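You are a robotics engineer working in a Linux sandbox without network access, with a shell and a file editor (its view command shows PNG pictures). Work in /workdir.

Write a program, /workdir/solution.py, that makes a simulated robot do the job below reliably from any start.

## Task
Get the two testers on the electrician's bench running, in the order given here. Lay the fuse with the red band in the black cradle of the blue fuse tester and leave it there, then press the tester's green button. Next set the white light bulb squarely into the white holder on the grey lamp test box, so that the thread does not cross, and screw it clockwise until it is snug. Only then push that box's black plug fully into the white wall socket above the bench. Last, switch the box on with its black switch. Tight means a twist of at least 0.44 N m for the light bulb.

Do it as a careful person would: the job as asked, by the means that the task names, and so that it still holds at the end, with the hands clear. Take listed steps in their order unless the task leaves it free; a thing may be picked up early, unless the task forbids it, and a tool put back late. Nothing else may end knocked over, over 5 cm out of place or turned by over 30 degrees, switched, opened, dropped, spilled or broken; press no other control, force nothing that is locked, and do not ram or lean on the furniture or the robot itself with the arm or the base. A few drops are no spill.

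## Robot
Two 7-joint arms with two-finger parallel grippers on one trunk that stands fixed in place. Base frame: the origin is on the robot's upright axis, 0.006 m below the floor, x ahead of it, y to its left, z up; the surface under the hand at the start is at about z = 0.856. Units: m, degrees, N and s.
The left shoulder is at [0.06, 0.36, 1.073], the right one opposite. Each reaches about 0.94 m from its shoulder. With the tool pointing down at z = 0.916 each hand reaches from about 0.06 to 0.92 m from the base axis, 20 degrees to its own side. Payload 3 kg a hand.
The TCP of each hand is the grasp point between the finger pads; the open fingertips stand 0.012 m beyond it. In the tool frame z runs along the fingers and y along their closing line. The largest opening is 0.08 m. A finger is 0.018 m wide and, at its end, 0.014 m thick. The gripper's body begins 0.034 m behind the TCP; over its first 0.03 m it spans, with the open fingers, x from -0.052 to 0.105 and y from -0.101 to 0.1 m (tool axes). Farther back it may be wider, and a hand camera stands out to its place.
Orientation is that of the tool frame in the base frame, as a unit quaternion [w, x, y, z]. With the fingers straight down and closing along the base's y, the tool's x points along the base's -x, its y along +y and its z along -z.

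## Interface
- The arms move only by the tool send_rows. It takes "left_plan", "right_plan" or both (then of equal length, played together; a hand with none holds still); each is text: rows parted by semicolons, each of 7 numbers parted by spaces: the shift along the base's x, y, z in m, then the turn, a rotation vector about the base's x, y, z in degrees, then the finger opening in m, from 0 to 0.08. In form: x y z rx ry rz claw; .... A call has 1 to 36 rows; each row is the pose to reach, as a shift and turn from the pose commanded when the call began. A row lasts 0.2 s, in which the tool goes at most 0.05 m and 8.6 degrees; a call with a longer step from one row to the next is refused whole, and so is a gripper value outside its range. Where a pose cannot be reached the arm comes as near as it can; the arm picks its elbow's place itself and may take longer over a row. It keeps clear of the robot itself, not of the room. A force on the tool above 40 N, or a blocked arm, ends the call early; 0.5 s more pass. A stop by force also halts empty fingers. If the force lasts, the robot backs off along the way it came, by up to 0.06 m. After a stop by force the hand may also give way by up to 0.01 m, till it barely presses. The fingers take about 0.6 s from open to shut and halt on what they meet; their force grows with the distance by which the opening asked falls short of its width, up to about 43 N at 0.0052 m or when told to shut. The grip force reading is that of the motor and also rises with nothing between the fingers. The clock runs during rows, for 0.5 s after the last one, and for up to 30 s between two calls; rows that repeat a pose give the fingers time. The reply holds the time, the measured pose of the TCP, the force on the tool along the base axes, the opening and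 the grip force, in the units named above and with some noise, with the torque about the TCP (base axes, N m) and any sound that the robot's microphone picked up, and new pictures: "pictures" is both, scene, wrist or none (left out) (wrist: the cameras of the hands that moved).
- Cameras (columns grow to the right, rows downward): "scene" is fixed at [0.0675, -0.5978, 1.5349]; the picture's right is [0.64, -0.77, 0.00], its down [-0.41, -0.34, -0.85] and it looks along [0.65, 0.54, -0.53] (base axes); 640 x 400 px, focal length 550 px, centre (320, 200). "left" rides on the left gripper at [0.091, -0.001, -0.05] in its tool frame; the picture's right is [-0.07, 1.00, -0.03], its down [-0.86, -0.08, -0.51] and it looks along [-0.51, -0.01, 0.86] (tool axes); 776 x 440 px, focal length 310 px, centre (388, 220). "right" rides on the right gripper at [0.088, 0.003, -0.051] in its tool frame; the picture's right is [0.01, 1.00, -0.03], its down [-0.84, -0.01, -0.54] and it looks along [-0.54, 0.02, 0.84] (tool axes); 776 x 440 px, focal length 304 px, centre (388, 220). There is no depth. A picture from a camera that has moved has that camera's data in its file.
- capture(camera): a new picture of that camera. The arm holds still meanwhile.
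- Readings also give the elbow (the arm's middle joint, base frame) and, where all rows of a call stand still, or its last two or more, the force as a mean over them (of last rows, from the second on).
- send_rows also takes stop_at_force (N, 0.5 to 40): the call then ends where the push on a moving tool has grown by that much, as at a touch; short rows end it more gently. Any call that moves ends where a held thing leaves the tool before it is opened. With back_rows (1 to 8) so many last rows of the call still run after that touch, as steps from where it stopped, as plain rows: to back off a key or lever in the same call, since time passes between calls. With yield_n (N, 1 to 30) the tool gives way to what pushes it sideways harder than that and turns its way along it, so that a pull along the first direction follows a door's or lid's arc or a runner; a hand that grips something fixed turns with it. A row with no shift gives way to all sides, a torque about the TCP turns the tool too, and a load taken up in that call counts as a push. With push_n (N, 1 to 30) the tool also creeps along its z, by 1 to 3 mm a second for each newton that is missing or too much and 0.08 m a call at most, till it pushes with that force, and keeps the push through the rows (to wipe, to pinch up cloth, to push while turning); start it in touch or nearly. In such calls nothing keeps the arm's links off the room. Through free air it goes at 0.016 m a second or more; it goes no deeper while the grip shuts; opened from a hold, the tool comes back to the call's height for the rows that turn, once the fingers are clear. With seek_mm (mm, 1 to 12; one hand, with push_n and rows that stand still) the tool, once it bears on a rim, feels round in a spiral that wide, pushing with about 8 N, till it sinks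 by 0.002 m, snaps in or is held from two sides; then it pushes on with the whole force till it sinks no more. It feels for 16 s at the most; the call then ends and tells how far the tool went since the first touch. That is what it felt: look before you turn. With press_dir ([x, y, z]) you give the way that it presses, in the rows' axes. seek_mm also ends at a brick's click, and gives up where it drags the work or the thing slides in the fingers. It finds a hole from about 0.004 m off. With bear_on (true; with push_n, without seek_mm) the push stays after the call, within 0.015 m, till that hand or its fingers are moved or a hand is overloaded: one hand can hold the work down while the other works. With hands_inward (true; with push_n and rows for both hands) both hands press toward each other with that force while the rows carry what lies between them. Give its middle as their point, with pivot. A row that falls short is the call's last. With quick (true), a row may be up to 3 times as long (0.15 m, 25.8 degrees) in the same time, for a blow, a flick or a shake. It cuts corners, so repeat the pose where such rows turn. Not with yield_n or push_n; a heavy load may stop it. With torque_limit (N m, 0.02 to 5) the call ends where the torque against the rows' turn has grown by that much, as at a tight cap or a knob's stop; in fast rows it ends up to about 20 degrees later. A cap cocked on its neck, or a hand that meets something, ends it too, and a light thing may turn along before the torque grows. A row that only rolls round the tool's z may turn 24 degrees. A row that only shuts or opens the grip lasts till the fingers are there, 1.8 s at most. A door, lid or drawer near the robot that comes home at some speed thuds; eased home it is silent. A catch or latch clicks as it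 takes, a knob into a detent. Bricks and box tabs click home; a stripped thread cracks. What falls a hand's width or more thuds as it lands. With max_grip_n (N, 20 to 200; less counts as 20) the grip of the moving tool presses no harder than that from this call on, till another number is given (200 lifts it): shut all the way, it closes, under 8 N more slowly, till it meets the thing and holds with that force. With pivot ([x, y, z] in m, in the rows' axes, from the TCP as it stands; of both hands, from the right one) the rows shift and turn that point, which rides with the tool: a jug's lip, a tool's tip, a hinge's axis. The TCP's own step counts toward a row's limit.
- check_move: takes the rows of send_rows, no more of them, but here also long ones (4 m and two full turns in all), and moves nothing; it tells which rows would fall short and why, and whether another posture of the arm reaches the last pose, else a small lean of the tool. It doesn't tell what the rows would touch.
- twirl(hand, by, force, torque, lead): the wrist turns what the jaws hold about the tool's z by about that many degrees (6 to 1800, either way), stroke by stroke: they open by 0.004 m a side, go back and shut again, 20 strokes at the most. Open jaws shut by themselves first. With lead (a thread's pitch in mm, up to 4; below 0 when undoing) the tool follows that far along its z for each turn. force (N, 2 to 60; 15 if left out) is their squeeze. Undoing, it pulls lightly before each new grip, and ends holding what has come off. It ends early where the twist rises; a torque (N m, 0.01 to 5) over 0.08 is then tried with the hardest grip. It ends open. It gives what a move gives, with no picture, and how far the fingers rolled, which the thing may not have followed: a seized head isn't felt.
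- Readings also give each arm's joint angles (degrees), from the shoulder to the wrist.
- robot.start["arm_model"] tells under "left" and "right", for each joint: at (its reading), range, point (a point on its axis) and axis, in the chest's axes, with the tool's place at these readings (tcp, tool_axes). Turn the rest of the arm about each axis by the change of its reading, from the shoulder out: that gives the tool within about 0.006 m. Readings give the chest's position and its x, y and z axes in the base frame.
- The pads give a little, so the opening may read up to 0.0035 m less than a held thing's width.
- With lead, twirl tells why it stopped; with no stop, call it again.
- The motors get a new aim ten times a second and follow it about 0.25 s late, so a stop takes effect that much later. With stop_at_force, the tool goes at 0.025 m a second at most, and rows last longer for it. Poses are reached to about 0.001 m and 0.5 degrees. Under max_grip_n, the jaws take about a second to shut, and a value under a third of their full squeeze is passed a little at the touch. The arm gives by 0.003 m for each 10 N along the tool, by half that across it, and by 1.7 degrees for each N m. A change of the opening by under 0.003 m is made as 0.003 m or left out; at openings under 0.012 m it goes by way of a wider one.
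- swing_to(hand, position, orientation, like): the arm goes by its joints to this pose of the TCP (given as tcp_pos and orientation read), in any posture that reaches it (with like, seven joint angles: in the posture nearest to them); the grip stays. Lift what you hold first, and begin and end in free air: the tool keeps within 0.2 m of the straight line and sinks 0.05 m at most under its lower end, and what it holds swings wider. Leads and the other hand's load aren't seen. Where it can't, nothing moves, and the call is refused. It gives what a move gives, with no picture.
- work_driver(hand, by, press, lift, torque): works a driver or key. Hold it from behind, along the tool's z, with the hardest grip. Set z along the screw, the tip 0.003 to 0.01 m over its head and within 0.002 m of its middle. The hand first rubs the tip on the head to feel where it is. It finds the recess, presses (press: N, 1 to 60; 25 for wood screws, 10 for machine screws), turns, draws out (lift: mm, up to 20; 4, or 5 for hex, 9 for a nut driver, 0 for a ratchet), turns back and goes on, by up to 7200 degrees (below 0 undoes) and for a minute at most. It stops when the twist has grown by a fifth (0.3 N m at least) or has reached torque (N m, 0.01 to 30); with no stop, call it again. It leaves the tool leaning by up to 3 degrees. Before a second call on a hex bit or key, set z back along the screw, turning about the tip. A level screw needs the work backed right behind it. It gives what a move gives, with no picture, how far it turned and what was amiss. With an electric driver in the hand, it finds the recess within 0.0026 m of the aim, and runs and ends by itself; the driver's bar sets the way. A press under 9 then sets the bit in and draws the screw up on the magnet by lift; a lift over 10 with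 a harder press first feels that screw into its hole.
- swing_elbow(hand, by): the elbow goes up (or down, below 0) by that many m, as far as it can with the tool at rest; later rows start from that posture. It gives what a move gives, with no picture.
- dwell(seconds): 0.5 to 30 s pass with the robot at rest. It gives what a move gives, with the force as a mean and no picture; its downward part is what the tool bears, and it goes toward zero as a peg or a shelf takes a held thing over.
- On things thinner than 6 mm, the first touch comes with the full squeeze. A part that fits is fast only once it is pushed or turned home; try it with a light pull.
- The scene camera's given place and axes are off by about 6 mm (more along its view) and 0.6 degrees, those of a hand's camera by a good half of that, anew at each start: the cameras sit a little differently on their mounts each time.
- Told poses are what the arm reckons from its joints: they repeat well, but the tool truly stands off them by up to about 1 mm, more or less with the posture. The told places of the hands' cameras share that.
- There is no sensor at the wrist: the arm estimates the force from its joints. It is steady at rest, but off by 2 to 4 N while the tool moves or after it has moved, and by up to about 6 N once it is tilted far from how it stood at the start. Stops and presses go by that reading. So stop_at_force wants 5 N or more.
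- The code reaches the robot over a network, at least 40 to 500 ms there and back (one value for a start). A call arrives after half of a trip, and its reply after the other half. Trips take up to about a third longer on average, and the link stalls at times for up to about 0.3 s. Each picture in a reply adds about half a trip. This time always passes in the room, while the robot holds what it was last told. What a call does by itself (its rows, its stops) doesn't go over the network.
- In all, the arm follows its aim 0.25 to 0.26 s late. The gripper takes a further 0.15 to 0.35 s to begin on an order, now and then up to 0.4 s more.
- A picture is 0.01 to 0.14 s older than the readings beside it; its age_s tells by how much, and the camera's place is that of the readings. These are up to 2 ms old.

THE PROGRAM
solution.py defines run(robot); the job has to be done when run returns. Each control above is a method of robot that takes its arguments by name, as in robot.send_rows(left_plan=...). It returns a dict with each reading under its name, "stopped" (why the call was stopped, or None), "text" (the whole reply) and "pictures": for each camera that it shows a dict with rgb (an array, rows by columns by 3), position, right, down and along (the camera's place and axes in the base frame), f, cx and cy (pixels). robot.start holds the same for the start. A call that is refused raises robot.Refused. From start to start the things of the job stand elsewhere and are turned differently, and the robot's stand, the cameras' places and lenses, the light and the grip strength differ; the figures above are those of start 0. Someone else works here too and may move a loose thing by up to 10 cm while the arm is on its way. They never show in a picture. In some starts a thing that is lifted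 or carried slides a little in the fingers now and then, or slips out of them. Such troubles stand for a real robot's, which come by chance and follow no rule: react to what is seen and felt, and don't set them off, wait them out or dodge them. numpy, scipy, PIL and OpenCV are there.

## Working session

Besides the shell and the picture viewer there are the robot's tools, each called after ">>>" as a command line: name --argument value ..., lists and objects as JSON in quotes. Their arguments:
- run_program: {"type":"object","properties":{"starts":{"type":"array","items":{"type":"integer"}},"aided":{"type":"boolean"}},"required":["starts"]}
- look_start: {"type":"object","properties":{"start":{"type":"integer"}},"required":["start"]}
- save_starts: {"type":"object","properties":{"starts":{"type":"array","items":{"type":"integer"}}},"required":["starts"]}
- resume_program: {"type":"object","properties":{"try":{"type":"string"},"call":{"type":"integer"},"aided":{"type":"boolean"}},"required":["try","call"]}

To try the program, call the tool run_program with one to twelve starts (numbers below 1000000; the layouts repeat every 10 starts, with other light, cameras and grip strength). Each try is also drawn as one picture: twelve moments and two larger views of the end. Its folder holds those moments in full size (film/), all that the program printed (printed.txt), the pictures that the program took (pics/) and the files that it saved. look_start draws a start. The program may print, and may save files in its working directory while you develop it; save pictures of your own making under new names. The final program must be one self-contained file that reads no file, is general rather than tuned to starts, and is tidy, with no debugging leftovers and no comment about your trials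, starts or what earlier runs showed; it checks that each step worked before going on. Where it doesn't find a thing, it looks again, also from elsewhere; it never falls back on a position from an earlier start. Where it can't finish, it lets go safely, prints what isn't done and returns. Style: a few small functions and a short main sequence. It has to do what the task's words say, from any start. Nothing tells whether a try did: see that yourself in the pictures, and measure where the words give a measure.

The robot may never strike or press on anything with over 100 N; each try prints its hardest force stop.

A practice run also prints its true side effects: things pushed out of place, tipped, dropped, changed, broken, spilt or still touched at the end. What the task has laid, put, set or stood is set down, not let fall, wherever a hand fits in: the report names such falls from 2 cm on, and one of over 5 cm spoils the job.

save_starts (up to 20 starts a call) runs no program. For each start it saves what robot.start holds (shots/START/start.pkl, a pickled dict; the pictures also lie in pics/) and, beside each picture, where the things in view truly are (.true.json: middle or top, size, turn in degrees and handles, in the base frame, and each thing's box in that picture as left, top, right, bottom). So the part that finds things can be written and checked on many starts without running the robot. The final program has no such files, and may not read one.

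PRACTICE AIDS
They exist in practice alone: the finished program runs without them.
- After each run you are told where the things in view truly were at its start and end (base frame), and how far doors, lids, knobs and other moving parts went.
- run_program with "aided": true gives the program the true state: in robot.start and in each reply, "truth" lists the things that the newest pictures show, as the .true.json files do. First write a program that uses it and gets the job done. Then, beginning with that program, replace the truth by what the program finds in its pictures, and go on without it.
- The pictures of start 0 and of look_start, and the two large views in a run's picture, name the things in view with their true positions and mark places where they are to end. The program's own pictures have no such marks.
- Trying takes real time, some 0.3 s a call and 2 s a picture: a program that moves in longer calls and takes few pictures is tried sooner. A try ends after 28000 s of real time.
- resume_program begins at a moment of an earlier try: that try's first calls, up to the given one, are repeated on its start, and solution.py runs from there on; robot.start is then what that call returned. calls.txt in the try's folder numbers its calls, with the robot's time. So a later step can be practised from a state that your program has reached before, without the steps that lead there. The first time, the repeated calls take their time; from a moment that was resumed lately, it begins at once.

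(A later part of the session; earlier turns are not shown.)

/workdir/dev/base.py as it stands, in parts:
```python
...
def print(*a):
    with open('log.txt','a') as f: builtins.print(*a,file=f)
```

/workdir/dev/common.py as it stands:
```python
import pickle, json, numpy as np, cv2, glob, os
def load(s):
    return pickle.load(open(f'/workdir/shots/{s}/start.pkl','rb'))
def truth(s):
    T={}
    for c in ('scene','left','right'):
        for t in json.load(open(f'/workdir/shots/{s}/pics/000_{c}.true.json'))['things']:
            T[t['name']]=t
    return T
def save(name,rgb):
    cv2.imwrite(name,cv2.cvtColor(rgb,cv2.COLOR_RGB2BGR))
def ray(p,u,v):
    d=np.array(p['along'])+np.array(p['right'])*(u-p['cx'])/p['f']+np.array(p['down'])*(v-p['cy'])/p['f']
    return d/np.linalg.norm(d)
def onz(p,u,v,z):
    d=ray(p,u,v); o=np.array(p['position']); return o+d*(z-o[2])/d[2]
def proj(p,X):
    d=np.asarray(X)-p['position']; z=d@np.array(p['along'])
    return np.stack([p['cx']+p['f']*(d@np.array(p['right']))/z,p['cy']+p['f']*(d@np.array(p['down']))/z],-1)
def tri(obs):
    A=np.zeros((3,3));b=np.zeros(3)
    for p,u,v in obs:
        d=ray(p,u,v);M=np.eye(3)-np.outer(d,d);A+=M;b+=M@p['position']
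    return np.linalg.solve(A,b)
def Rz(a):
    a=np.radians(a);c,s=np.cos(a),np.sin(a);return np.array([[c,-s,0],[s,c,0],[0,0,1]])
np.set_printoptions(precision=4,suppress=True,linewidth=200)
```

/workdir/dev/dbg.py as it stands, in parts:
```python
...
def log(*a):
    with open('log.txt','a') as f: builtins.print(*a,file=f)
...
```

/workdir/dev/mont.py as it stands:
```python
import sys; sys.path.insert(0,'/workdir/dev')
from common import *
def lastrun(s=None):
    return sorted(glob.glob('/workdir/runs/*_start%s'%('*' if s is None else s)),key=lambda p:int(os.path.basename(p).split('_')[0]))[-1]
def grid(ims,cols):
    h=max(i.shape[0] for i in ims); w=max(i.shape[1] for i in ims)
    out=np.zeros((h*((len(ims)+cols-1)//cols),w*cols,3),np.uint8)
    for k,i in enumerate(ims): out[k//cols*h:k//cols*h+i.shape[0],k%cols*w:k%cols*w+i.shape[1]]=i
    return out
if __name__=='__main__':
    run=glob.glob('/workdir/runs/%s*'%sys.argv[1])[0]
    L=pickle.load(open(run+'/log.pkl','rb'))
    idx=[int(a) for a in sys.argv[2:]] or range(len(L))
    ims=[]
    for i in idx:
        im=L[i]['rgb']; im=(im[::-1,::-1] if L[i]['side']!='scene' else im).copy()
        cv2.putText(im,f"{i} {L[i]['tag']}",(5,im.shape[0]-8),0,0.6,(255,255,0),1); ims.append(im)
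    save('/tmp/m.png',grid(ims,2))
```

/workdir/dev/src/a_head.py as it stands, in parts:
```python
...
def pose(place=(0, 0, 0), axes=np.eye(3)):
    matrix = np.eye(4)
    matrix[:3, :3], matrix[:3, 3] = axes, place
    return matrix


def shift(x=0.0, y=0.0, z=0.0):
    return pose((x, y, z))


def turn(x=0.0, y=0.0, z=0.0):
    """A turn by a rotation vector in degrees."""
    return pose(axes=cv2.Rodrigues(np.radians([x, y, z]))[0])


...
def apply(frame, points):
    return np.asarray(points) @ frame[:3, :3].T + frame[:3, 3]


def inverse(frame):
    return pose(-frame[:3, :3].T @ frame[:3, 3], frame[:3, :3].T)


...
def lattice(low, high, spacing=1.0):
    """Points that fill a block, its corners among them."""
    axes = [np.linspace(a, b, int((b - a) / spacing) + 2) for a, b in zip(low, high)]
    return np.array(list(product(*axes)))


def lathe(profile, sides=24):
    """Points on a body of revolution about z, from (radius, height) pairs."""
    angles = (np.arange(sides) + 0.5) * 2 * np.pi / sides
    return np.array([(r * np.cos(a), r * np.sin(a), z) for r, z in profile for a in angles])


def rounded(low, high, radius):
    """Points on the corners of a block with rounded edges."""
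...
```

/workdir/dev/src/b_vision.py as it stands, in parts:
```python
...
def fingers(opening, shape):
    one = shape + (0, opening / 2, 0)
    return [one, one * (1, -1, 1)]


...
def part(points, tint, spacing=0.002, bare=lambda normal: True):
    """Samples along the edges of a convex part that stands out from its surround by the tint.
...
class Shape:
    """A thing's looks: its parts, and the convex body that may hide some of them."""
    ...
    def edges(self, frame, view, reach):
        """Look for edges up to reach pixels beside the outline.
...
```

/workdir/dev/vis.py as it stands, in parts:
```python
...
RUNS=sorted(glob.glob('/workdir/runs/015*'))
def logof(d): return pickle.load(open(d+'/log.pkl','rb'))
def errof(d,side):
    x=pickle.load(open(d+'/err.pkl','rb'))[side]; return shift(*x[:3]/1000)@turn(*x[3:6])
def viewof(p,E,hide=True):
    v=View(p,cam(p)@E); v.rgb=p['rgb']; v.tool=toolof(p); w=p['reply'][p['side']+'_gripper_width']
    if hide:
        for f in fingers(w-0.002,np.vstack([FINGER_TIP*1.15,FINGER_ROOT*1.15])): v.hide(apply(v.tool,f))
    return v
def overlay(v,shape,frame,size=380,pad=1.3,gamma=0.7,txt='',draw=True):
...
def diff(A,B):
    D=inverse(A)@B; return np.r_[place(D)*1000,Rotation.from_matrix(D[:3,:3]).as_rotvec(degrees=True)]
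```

View /tmp/m.png

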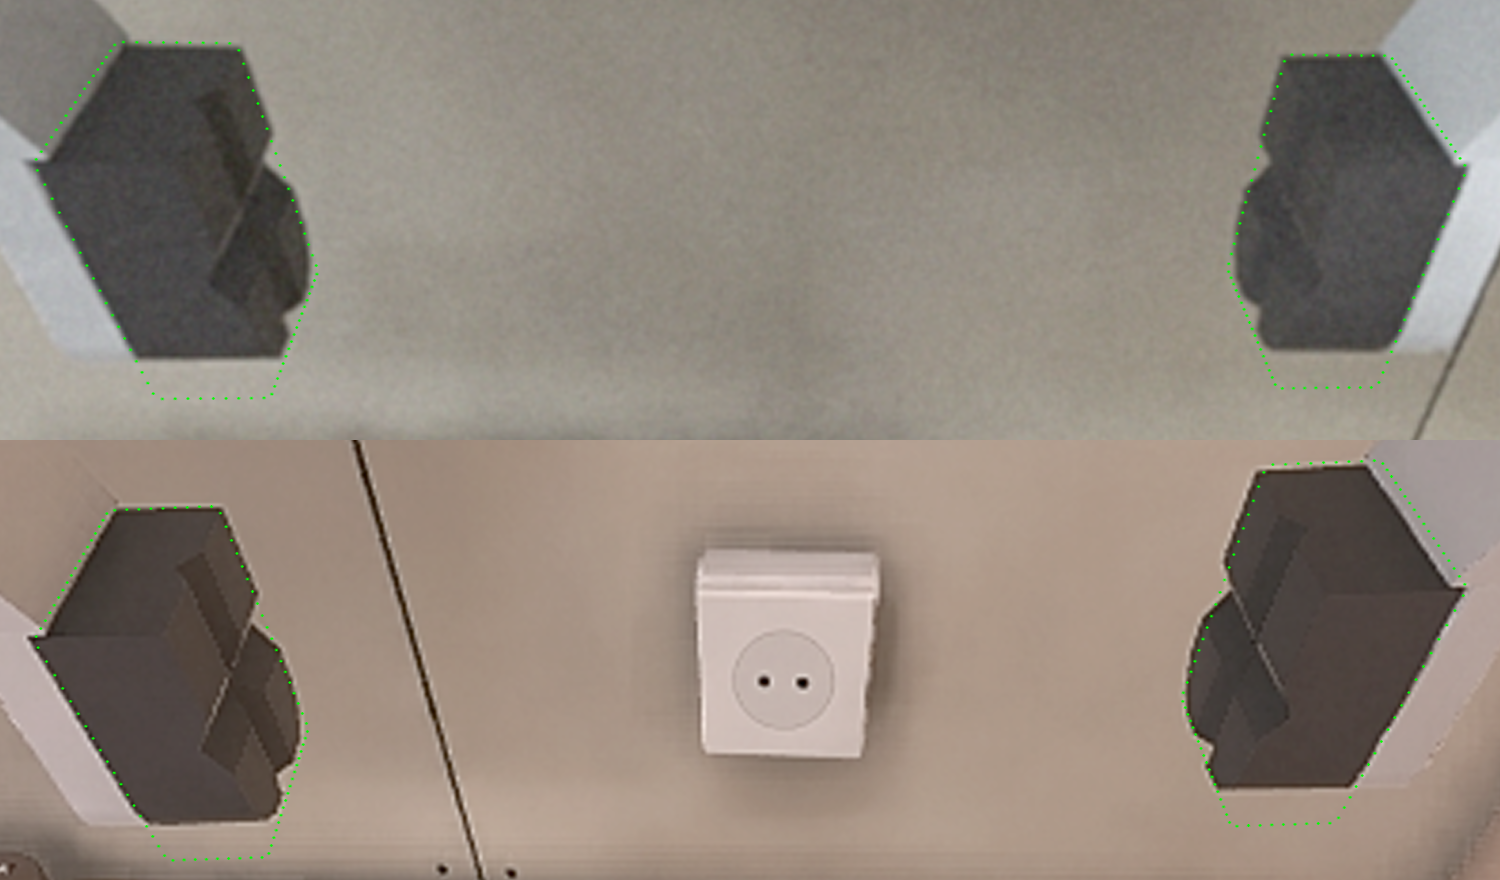

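```bash
cd /workdir && cat >> dev/vis.py <<'E'
def quality(S,frames,cases,sig=1.0):
    a=b=0
    for F,(T,V) in zip(frames,cases):
        for v in V:
            _,o,s,w=S.edges(F,v,3); a+=w@(s/(1+(o/sig)**2)); b+=w.sum()
    return a/b
def tune(make,P,cases,slack,free=None,steps=(1,1,0.5,0.5,0.25,0.25,0.1),gauge=(1,1,1,0,0,0)):
    """coordinate descent on shape parameters P (mm); cases = [(true frame, views)]"""
    P=dict(P); frames=[T for T,V in cases]
    for it,st in enumerate(steps):
        sig=2 if it==0 else 1 if st>0.3 else 0.7
        best=quality(make(**P),frames,cases,sig)
        for k in free or list(P):
            for sg in(1,-1):
                moved=False
                for _ in range(6):
                    Q=dict(P); Q[k]=round(P[k]+sg*st,3); q=quality(make(**Q),frames,cases,sig)
                    if q<=best: break
                    P,best,moved=Q,q,True
                if moved: break
        S=make(**P); M=[S.fit(T,V,slack,(5,3,3,2,2)) for T,V in cases]; D=np.array([diff(T,m.frame) for m,(T,V) in zip(M,cases)])
        g=np.median(D,0)*gauge; frames=[m.frame@shift(*-g[:3]/1000)@turn(*-g[3:]) for m in M]
    print(round(best,3),P,'\n med',np.median(D,0).round(2),'sd',D.std(0).round(2),'support',np.round([m.support for m in M],2))
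    return P,M
E
cat > /tmp/t.py <<'E'
import sys; sys.path.insert(0,'dev')
from vis import *
def make(x0,x1,z0,z1,y0,y1,c,yf,yr,cf):
    pad=np.array([(x0,yr,z0),(x0,yf,z0),(x1,y0,z0),(x1,y1,z0)]+[(x,y,z) for y in(y0,y1) for x,z in((x0,z1-cf),(x1,z1-c),(0,z1))])/1000
    f=fingers(0.08,pad); return Shape(f[0],*(part(q,-8*LIGHT,0.001) for q in f))
cases=[]
for d in RUNS:
    L=logof(d)
    for side in('left','right'):
        P=[p for p in L if p['side']==side]; p=dict(P[0]); p['rgb']=np.median([q['rgb'] for q in P],0)
        v=viewof(p,errof(d,side),False); v.camera=inverse(v.tool)@v.camera
        if (d[-1],side) not in(('8','right'),('0','left')): cases.append((np.eye(4),[v]))
P,M=tune(make,dict(x0=-8.8,x1=8.8,z0=-5.5,z1=12,y0=0,y1=8.5,c=2,yf=8,yr=0,cf=2),cases,(10,10,10,2,0,2),steps=(1,.5,.5,.25,.25,.25,.1,.1,.1))
save('/tmp/m.png',grid([overlay(cases[i][1][0],make(**P),M[i].frame,1500,1.05)[530:970] for i in(5,6)],1))
E
time python3 /tmp/t.py
```

```text
0.689 {'x0': -8.0, 'x1': 10.2, 'z0': -5.4, 'z1': 12, 'y0': -0.05, 'y1': 8.5, 'c': 3, 'yf': 8.1, 'yr': -0.25, 'cf': 0.5} 
 med [-0.01  0.05  0.02  0.01 -0.    0.02] sd [0.39 0.3  0.49 0.13 0.   0.18] support [0.78 0.8  0.77 0.79 0.77 0.78 0.79 0.78 0.78 0.79 0.79 0.76 0.78 0.79 0.77 0.78 0.79 0.8 ]
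real	0m8.525s
user	0m8.439s
sys	0m0.283s
```

View /tmp/m.png

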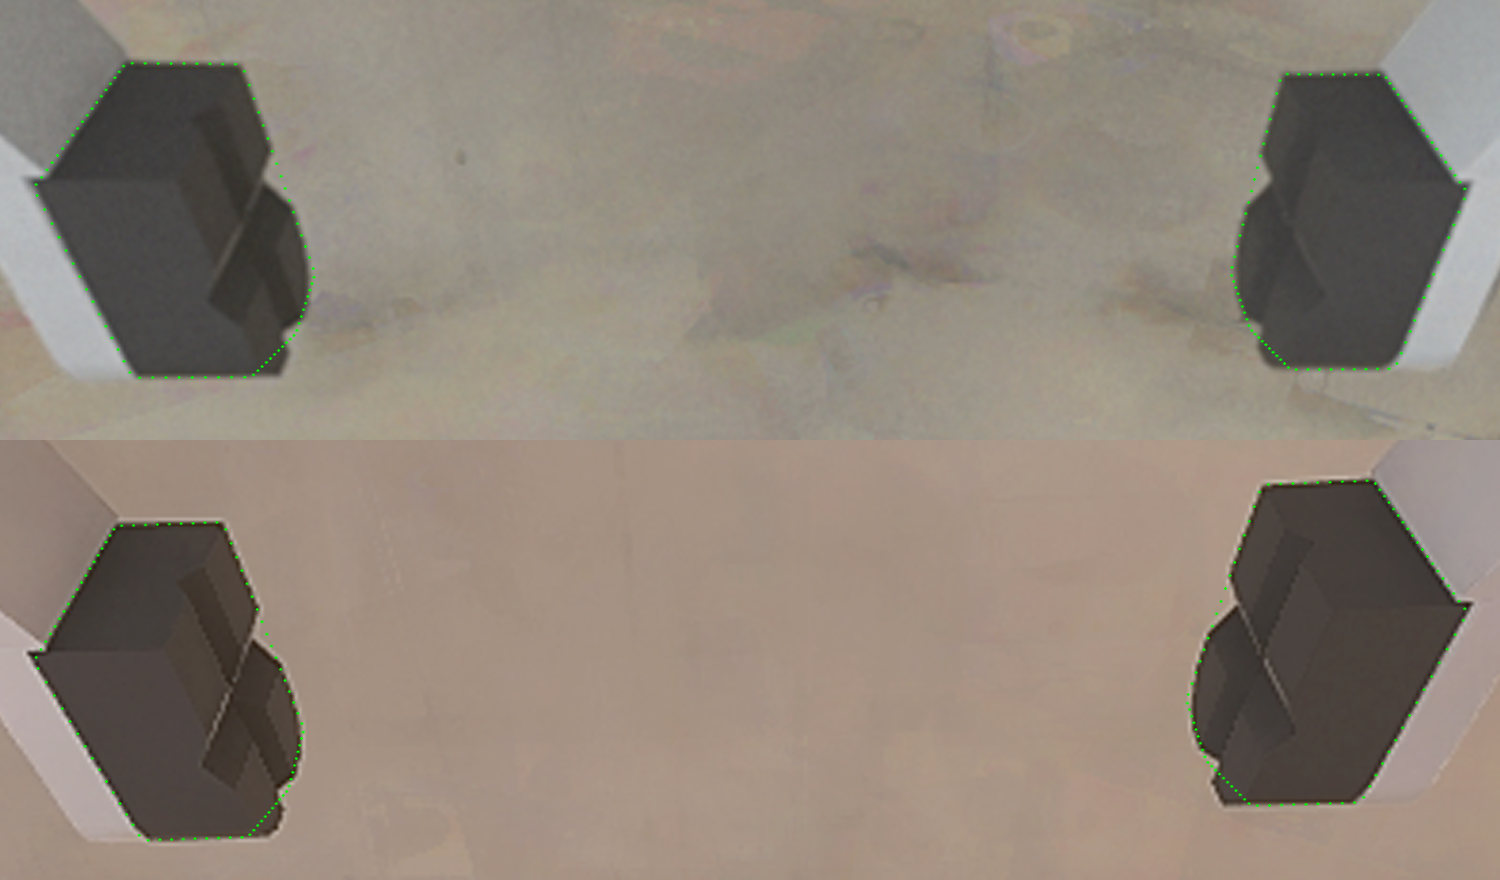

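```bash
cd /workdir && cat > /tmp/t.py <<'E'
import sys; sys.path.insert(0,'dev')
from vis import *
L=logof(RUNS[2])
for n in('red fuse','fuse cradle','light bulb','lamp test box','lamp test box plug','lamp test box socket','lamp test switch'): print(L[-1]['truth'][n])
ims=[]
for d in RUNS:
    L=logof(d); t=L[-1]['truth']['lamp test box plug']
    b=lattice((-.025,)*3,(.025,)*3); S=Shape(b,part(b,LIGHT))
    P=[p for p in L if 'plug' in p['tag']]
    for p in (P+P)[:3]: ims.append(overlay(viewof(p,errof(d,'right')),S,pose(t['centre']),260,1.2,0.55,d[18:],False))
save('/tmp/m.png',grid(ims,6))
E
python3 /tmp/t.py
```

```text
{'name': 'red fuse', 'centre': [0.36, 0.072, 0.866], 'size': [0.05, 0.018, 0.018], 'yaw': -133.0, 'tilt': 0, 'foot_top_z': [0.857, 0.874]}
{'name': 'fuse cradle', 'top': [0.43, 0.266, 0.898], 'size': [0.058, 0.034], 'yaw': -85.0}
{'name': 'light bulb', 'centre': [0.604, -0.001, 0.91], 'size': [0.058, 0.058, 0.107], 'yaw': 8.0, 'tilt': 0, 'foot_top_z': [0.857, 0.964]}
{'name': 'lamp test box', 'centre': [0.789, -0.036, 0.904], 'size': [0.2, 0.14, 0.095], 'yaw': -136.0, 'tilt': 0, 'foot_top_z': [0.857, 0.952]}
{'name': 'lamp test box plug', 'centre': [0.873, -0.272, 0.877], 'size': [0.036, 0.04, 0.043], 'yaw': 19.0, 'tilt': 21, 'foot_top_z': [0.85, 0.904]}
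{'name': 'lamp test box socket', 'centre': [0.914, -0.331, 1.027], 'size': [0.084, 0.084, 0.022], 'yaw': -85.0, 'tilt': 90, 'foot_top_z': [0.985, 1.069]}
{'name': 'lamp test switch', 'centre': [0.696, -0.011, 0.886], 'handles': [[0.692, -0.007, 0.883]], 'moves': 'turns', 'axis': [0.72, 0.69, 0.0], 'pivot': [0.705, -0.02, 0.892], 'now': -0.0, 'shut_open': [0.0, 50.0]}
```

View /tmp/m.png

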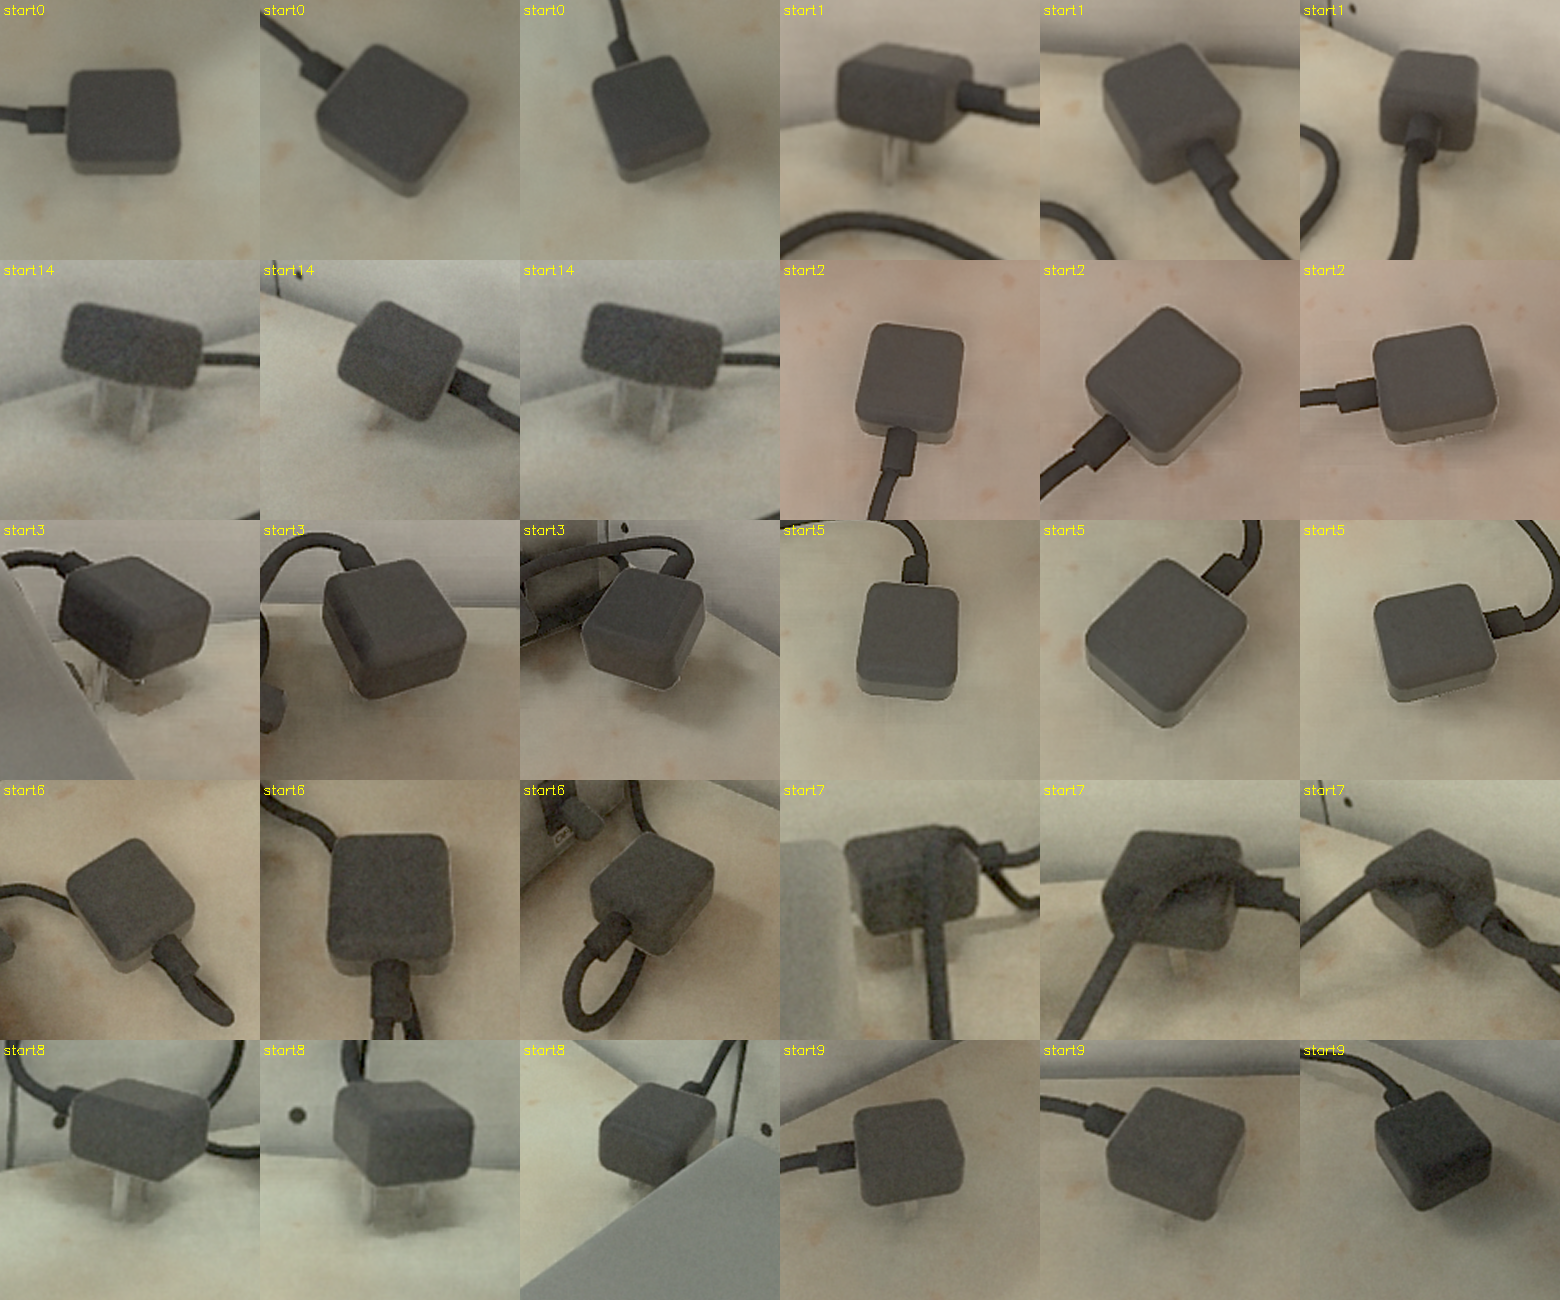

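```bash
cd /workdir && cat >> dev/vis.py <<'E'
_pad=np.array([(x,y,z) for y in(0,8.4) for x,z in((-8,-5.4),(10.2,-5.4),(10.2,9),(0,12),(-8,11.5))])/1000
_f=fingers(0.08,_pad); PADS_=Shape(_f[0],*(part(q,-8*LIGHT,0.001) for q in _f))
_cache={}
def calib(d,side,useba=True,L=None):
    if (d,side,useba) not in _cache:
        P=[p for p in L or logof(d) if p['side']==side][:2]; E=errof(d,side) if useba else np.eye(4)
        V=[viewof(p,E,False) for p in P]
        for v in V: v.camera=inverse(v.tool)@v.camera
        m=PADS_.fit(np.eye(4),V,(10,10,10,.1,0,.1) if useba else (10,10,10,.4,0,.4),(25,20,15,10,6,3,2,2))
        assert m.support>0.45,(d,side,m.support)
        _cache[d,side,useba]=E@inverse(V[0].camera)@inverse(m.frame)@V[0].camera
    return _cache[d,side,useba]
LOGS={}
def getlog(d):
    if d not in LOGS: LOGS[d]=logof(d)
    return LOGS[d]
def benchz(T):
    return np.mean([T['lamp test box']['centre'][2]-.0475,T['lamp test box']['foot_top_z'][0],T['red fuse']['centre'][2]-.0088,T['lamp test box socket']['centre'][2]-.17])
def trueframe(T,n):
    z=benchz(T)
    if n=='fuse': t=T['red fuse']; return pose(t['centre'])@turn(z=t['yaw'])
    if n=='tester': t=T['fuse cradle']; return shift(*t['top'][:2],z)@turn(z=t['yaw']+90)
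    if n=='bulb': t=T['light bulb']; return shift(*t['centre'][:2],z)
    if n=='box': t=T['lamp test box']; return shift(*t['centre'][:2],z)@turn(z=t['yaw'])@shift(-.04)
    if n=='plug': t=T['lamp test box plug']; return pose(t['centre'])@turn(z=t['yaw'])@shift(z=.0095)
    if n=='socket': t=T['lamp test box socket']; return pose(t['centre'])@turn(z=t['yaw']+90)@shift(-.011)
TAG=dict(fuse='red fuse',tester='fuse cradle',bulb='light bulb',box='lamp test box',plug='lamp test box plug',socket='lamp test box socket')
def casesof(n,useba=True,tag=None,runs=None):
    out=[]
    for d in runs or RUNS:
        L=getlog(d); P=[p for p in L if p['tag'].split(' ',1)[1] in (tag or [TAG[n]])]
        out.append((trueframe(L[-1]['truth'],n),[viewof(p,calib(d,p['side'],useba,L)) for p in P]))
    return out
E
cat > /tmp/t.py <<'E'
import sys; sys.path.insert(0,'dev')
from vis import *
K=1e-3
def plug(a,b,c,r,sr,sl,sz):
    body=rounded((-a,-b,-c),(a,b,c),r)*K
    return Shape(body,part(body,-8*LIGHT),part(apply(shift(z=sz)@turn(x=90),lathe([(sr,b),(sr,b+sl)],12))*K,-8*LIGHT))
def fuse(r,rc,l,w,b):
    pr=lambda r,l: apply(turn(y=90),lathe([(r,-l),(r,l)],8))*K; side=lambda n:abs(n[0])<.5
    return Shape(pr(min(r,rc),l),part(pr(r,b),5*RED,bare=side),part(pr(r,w),8*LIGHT,bare=side),part(pr(rc,l),25*BLUE))
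def bulb(rb,hb,r1,r2,z2,r3,z3,r4,z4,r5,z5):
    g=lathe([(r1,hb),(r2,z2),(r3,z3),(r4,z4),(r5,z5)])*K
    return Shape(g,part(g,6*LIGHT+12*BLUE),part(lathe([(rb,0),(rb,hb)])*K,-10*LIGHT))
def socket(a,d,rc,rh,y,z):
    b=rounded((0,-a,-a),(d,a,a),2)*K; disc=lambda r,y: apply(shift(0,y,z)@turn(y=90),lathe([(r,0),(r,.3)]))*K
    return Shape(b,part(b,8*LIGHT,.005),*(part(disc(rh,s*y),-4*LIGHT,.0005) for s in(-1,1)))
def box(ro,ri,h,r,pw,ph):
    b=rounded((-60,-70,0),(140,70,70),r)*K
    return Shape(b,part(b,30*BLUE,.01),part(lathe([(ro,70),(ro,h)])*K,10*LIGHT),part(lathe([(ri,h-.2),(ri,h)])*K,-6*LIGHT),part(lattice((90-pw,-71,35-ph),(90+pw,-70,35+ph),99)*K,-10*LIGHT))
def tester(x0,x1,a,h,r,bx,by,br,bz,px,py0,py1,pz,d0,d1,e0,e1):
    b=rounded((x0,-a,0),(x1,a,h),r)*K
    return Shape(b,part(b,4*BLUE,.005),part((lathe([(br,h+3),(br,bz)])+(bx,by,0))*K,-5*RED-2*BLUE),*(part(lattice((-px,s*py0,pz-.2),(px,s*py1,pz),99)*K,-3*BLUE+3*LIGHT) for s in(1,)),part(lattice((-px,-py1,pz-.2),(px,-py0,pz),99)*K,-3*BLUE+3*LIGHT),part(lattice((d0,e0,h+1),(d1,e1,h+1.2),999)*K,4*LIGHT))
ims=[]
J=dict(plug=(plug,dict(a=18,b=20,c=12,r=5,sr=4.5,sl=14,sz=-2),(5,5,5,3,3,3)),
 fuse=(fuse,dict(r=9.3,rc=9.7,l=25,w=15,b=4.5),(5,5,5,0,0,3)),
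 bulb=(bulb,dict(rb=13,hb=25,r1=14,r2=26,z2=60,r3=29,z3=80,r4=26,z4=94,r5=18,z5=107),(5,5,5,0,0,0)),
 socket=(socket,dict(a=42,d=22,rc=25,rh=3,y=9.5,z=0),(5,5,5,0,0,3)),
 box=(box,dict(ro=20,ri=15,h=95,r=6,pw=10,ph=17),(5,5,5,0,0,3)),
 tester=(tester,dict(x0=-42,x1=120,a=66,h=40,r=8,bx=85,by=-46,br=9,bz=50,px=16,py0=11.5,py1=29,pz=42,d0=68,d1=96,e0=-19,e1=50),(5,5,5,0,0,3)))
for n in sys.argv[1:]:
    make,P,slack=J[n]; cases=casesof(n)
    if n=='plug': cases=[c for c,d in zip(cases,RUNS) if d[-1] not in '347']
    print(n); P,M=tune(make,P,cases,slack)
    for i,k in((0,0),(3,1),(4,2),(5,0)): ims.append(overlay(cases[i][1][k],make(**P),M[i].frame))
save('/tmp/m_%s.png'%sys.argv[1],grid(ims,4))
E
export OMP_NUM_THREADS=1; (python3 /tmp/t.py plug fuse bulb > /tmp/a.txt 2>&1 &  python3 /tmp/t.py socket box tester; wait; cat /tmp/a.txt)
```

```text
socket
0.588 {'a': 41.4, 'd': 19.8, 'rc': 25, 'rh': 2.75, 'y': 9.75, 'z': -0.5} 
 med [-0.32  0.47  0.23  0.    0.   -0.39] sd [0.44 0.88 0.56 0.   0.   0.37] support [0.81 0.84 0.81 0.84 0.8  0.83 0.85 0.85 0.82 0.85]
box
0.728 {'ro': 20, 'ri': 15.15, 'h': 94.9, 'r': 6.5, 'pw': 10.6, 'ph': 15} 
 med [-0.04  0.11 -0.01  0.    0.   -0.18] sd [0.56 0.85 0.28 0.   0.   0.22] support [0.88 0.86 0.83 0.89 0.83 0.85 0.89 0.75 0.83 0.87]
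plug
0.592 {'a': 17.35, 'b': 18.75, 'c': 11.4, 'r': 4.0, 'sr': 5.25, 'sl': 15.9, 'sz': 1.6} 
 med [ 0.23 -0.32  0.1  -0.92 -0.25 -0.19] sd [0.61 0.54 0.57 0.92 1.17 0.34] support [0.8  0.78 0.74 0.79 0.68 0.79 0.82]
Traceback (most recent call last):
  File "/tmp/t.py", line 30, in <module>
    make,P,slack=J[n]; cases=casesof(n)
                             ~~~~~~~^^^
  File "/workdir/dev/vis.py", line 80, in casesof
    out.append((trueframe(L[-1]['truth'],n),[viewof(p,calib(d,p['side'],useba,L)) for p in P]))
                                                      ~~~~~^^^^^^^^^^^^^^^^^^^^^
  File "/workdir/dev/vis.py", line 58, in calib
    assert m.support>0.45,(d,side,m.support)
           ^^^^^^^^^^^^^^
AssertionError: ('/workdir/runs/015_start6', 'left', np.float64(0.4305261359685259))Traceback (most recent call last):
  File "/tmp/t.py", line 30, in <module>
    make,P,slack=J[n]; cases=casesof(n)
                             ~~~~~~~^^^
  File "/workdir/dev/vis.py", line 80, in casesof
    out.append((trueframe(L[-1]['truth'],n),[viewof(p,calib(d,p['side'],useba,L)) for p in P]))
                                                      ~~~~~^^^^^^^^^^^^^^^^^^^^^
  File "/workdir/dev/vis.py", line 58, in calib
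    assert m.support>0.45,(d,side,m.support)
           ^^^^^^^^^^^^^^
AssertionError: ('/workdir/runs/015_start6', 'left', np.float64(0.4305261359685259))
```

View /tmp/m_plug.png

```text
The path /tmp/m_plug.png does not exist. Please provide a valid path.
```

View /tmp/m_socket.png

```text
The path /tmp/m_socket.png does not exist. Please provide a valid path.
```

```bash
cd /workdir && sed -i 's/        assert m.support>0.45,(d,side,m.support)/        if m.support<0.55: print("pad support",d,side,m.support)/' dev/vis.py; export OMP_NUM_THREADS=1; (python3 /tmp/t.py plug fuse bulb > /tmp/a.txt 2>&1 &  python3 /tmp/t.py socket box tester; wait; cat /tmp/a.txt)
```

```text
pad support /workdir/runs/015_start2 right 0.5337732630420519
socket
0.588 {'a': 41.4, 'd': 19.8, 'rc': 25, 'rh': 2.75, 'y': 9.75, 'z': -0.5} 
 med [-0.32  0.47  0.23  0.    0.   -0.39] sd [0.44 0.88 0.56 0.   0.   0.37] support [0.81 0.84 0.81 0.84 0.8  0.83 0.85 0.85 0.82 0.85]
box
0.728 {'ro': 20, 'ri': 15.15, 'h': 94.9, 'r': 6.5, 'pw': 10.6, 'ph': 15} 
 med [-0.04  0.11 -0.01  0.    0.   -0.18] sd [0.56 0.85 0.28 0.   0.   0.22] support [0.88 0.86 0.83 0.89 0.83 0.85 0.89 0.75 0.83 0.87]
pad support /workdir/runs/015_start2 left 0.528622673618433
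pad support /workdir/runs/015_start6 left 0.4305261359685259
tester
0.565 {'x0': -39.15, 'x1': 118, 'a': 64.9, 'h': 40.9, 'r': 8.3, 'bx': 83.5, 'by': -46.25, 'br': 9, 'bz': 49, 'px': 16.5, 'py0': 11.15, 'py1': 28.85, 'pz': 44.75, 'd0': 70.1, 'd1': 100.25, 'e0': -21.85, 'e1': 48.35} 
 med [ 0.28 -0.38 -0.38  0.    0.    0.64] sd [0.57 0.5  0.52 0.   0.   0.33] support [0.74 0.71 0.75 0.69 0.71 0.63 0.73 0.68 0.71 0.7 ]
pad support /workdir/runs/015_start2 right 0.5337732630420519
plug
0.592 {'a': 17.35, 'b': 18.75, 'c': 11.4, 'r': 4.0, 'sr': 5.25, 'sl': 15.9, 'sz': 1.6} 
 med [ 0.23 -0.32  0.1  -0.92 -0.25 -0.19] sd [0.61 0.54 0.57 0.92 1.17 0.34] support [0.8  0.78 0.74 0.79 0.68 0.79 0.82]
pad support /workdir/runs/015_start2 left 0.528622673618433
pad support /workdir/runs/015_start6 left 0.4305261359685259
fuse
0.526 {'r': 9.05, 'rc': 9.05, 'l': 23.3, 'w': 14.75, 'b': 3.25} 
 med [-0.22 -0.22  0.11  0.    0.    0.29] sd [0.46 0.4  1.3  0.   0.   0.42] support [0.7  0.7  0.67 0.72 0.62 0.68 0.68 0.65 0.7  0.67]
bulb
0.614 {'rb': 12.5, 'hb': 24.5, 'r1': 14, 'r2': 29, 'z2': 59.6, 'r3': 30.25, 'z3': 79.6, 'r4': 22.95, 'z4': 97.2, 'r5': 11, 'z5': 105} 
 med [ 0.05  0.15 -0.05  0.    0.    0.  ] sd [0.36 0.75 0.34 0.   0.   0.  ] support [0.69 0.8  0.77 0.73 0.71 0.74 0.66 0.71 0.65 0.75]
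```

View /tmp/m_plug.png

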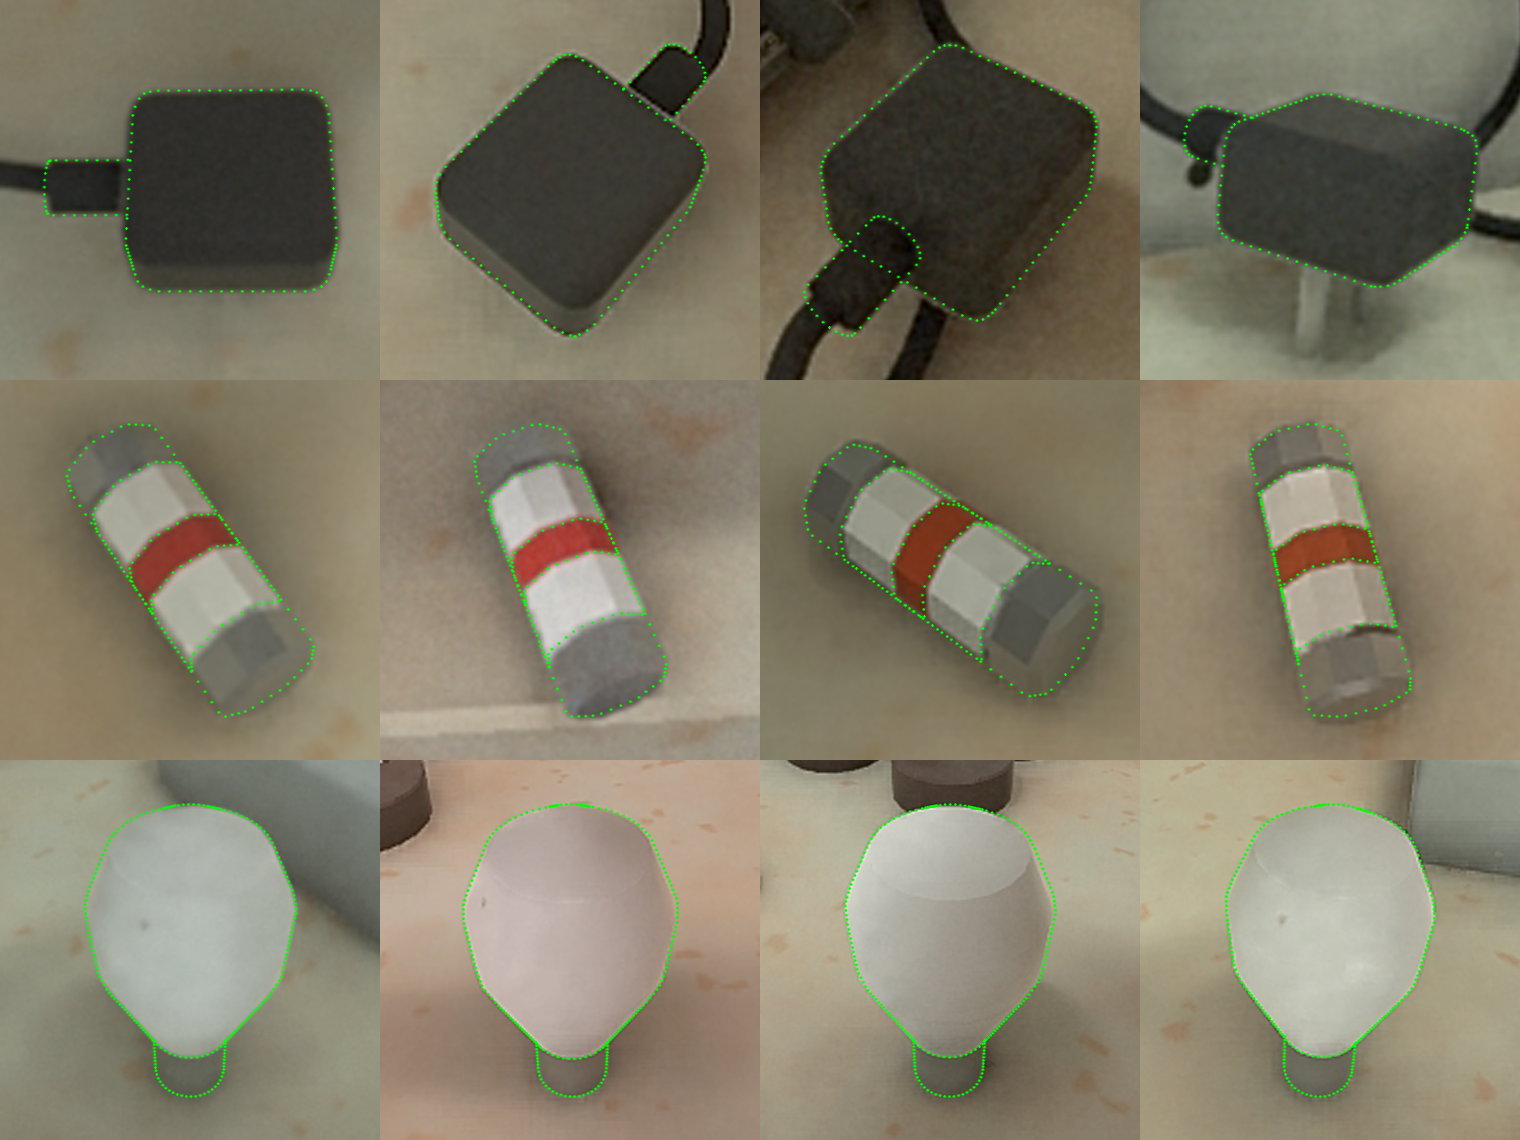

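View /tmp/m_socket.png

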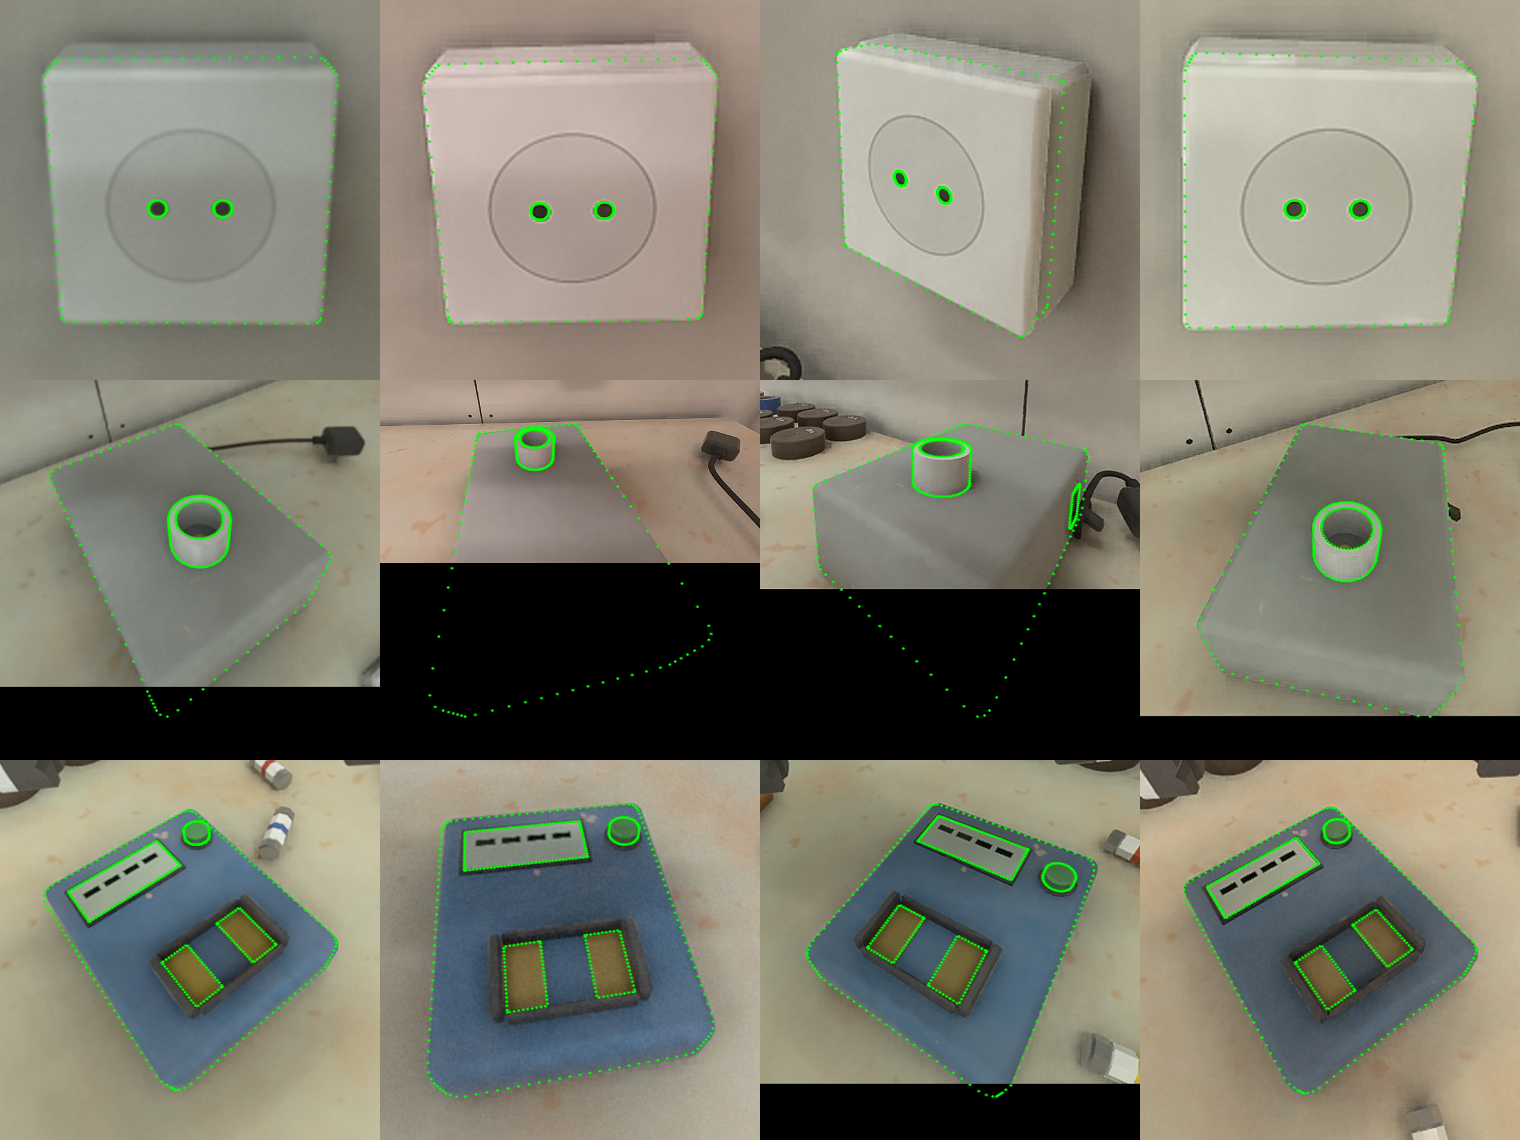

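```bash
cd /workdir && cp /tmp/t.py dev/tune1.py && sed -i 's/dict(a=18,b=20,c=12,r=5,sr=4.5,sl=14,sz=-2)/dict(a=18,b=20,c=12,r=6.5,sr=5,sl=14,sz=0)/; s/dict(a=42,d=22,/dict(a=42,d=42,/' /tmp/t.py && sed -i "s/cases=casesof(n)$/cases=casesof(n,tag=[TAG[n],'lamp test box socket'] if n=='plug' else None)/" /tmp/t.py; export OMP_NUM_THREADS=1; (python3 /tmp/t.py plug > /tmp/a.txt 2>&1 &  python3 /tmp/t.py socket; wait; cat /tmp/a.txt); python3 dev/mont.py 012; python3 - <<'E'
import pickle
for r in('010_start0','011_start0','012_start0'):
    L=pickle.load(open('/workdir/runs/'+r+'/log.pkl','rb')); print(r,[(i,p['side'][0],p['tag']) for i,p in enumerate(L)], L[0].keys())
E
```

```text
pad support /workdir/runs/015_start2 right 0.5337732630420519
socket
0.612 {'a': 41.65, 'd': 41.4, 'rc': 25, 'rh': 2.65, 'y': 9.45, 'z': -0.4} 
 med [-0.22  0.52  0.16  0.    0.   -0.11] sd [0.48 0.89 0.57 0.   0.   0.24] support [0.91 0.93 0.91 0.91 0.86 0.89 0.91 0.85 0.88 0.91]
pad support /workdir/runs/015_start2 right 0.5337732630420519
plug
0.637 {'a': 18, 'b': 19.9, 'c': 12, 'r': 6.4, 'sr': 5.25, 'sl': 14.35, 'sz': 1.4} 
 med [ 0.17 -0.24 -0.11 -1.24 -0.47 -0.27] sd [0.56 0.6  0.42 0.89 0.87 0.36] support [0.84 0.81 0.82 0.78 0.73 0.69 0.87]
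010_start0 [(0, 'r', 't'), (1, 'r', 't'), (2, 'r', 't'), (3, 'r', 't'), (4, 'r', 't'), (5, 'r', 't'), (6, 'r', 't'), (7, 'r', 't'), (8, 's', 's'), (9, 'r', 't'), (10, 's', 's'), (11, 'r', 't'), (12, 'r', 't'), (13, 'r', 't'), (14, 's', 's')] dict_keys(['position', 'right', 'down', 'along', 'f', 'cx', 'cy', 'age_s', 'rgb', 'tag', 'side', 'tcp', 'R', 'width', 'truth'])
011_start0 [(0, 'r', 't'), (1, 'r', 't'), (2, 'r', 't'), (3, 'r', 't'), (4, 'r', 't'), (5, 'r', 't')] dict_keys(['position', 'right', 'down', 'along', 'f', 'cx', 'cy', 'age_s', 'rgb', 'tag', 'side', 'tcp', 'R', 'width', 'truth'])
012_start0 [(0, 'r', 't'), (1, 'r', 't'), (2, 'r', 't'), (3, 'r', 't'), (4, 'r', 't'), (5, 'r', 't')] dict_keys(['position', 'right', 'down', 'along', 'f', 'cx', 'cy', 'age_s', 'rgb', 'tag', 'side', 'tcp', 'R', 'width', 'truth'])
```

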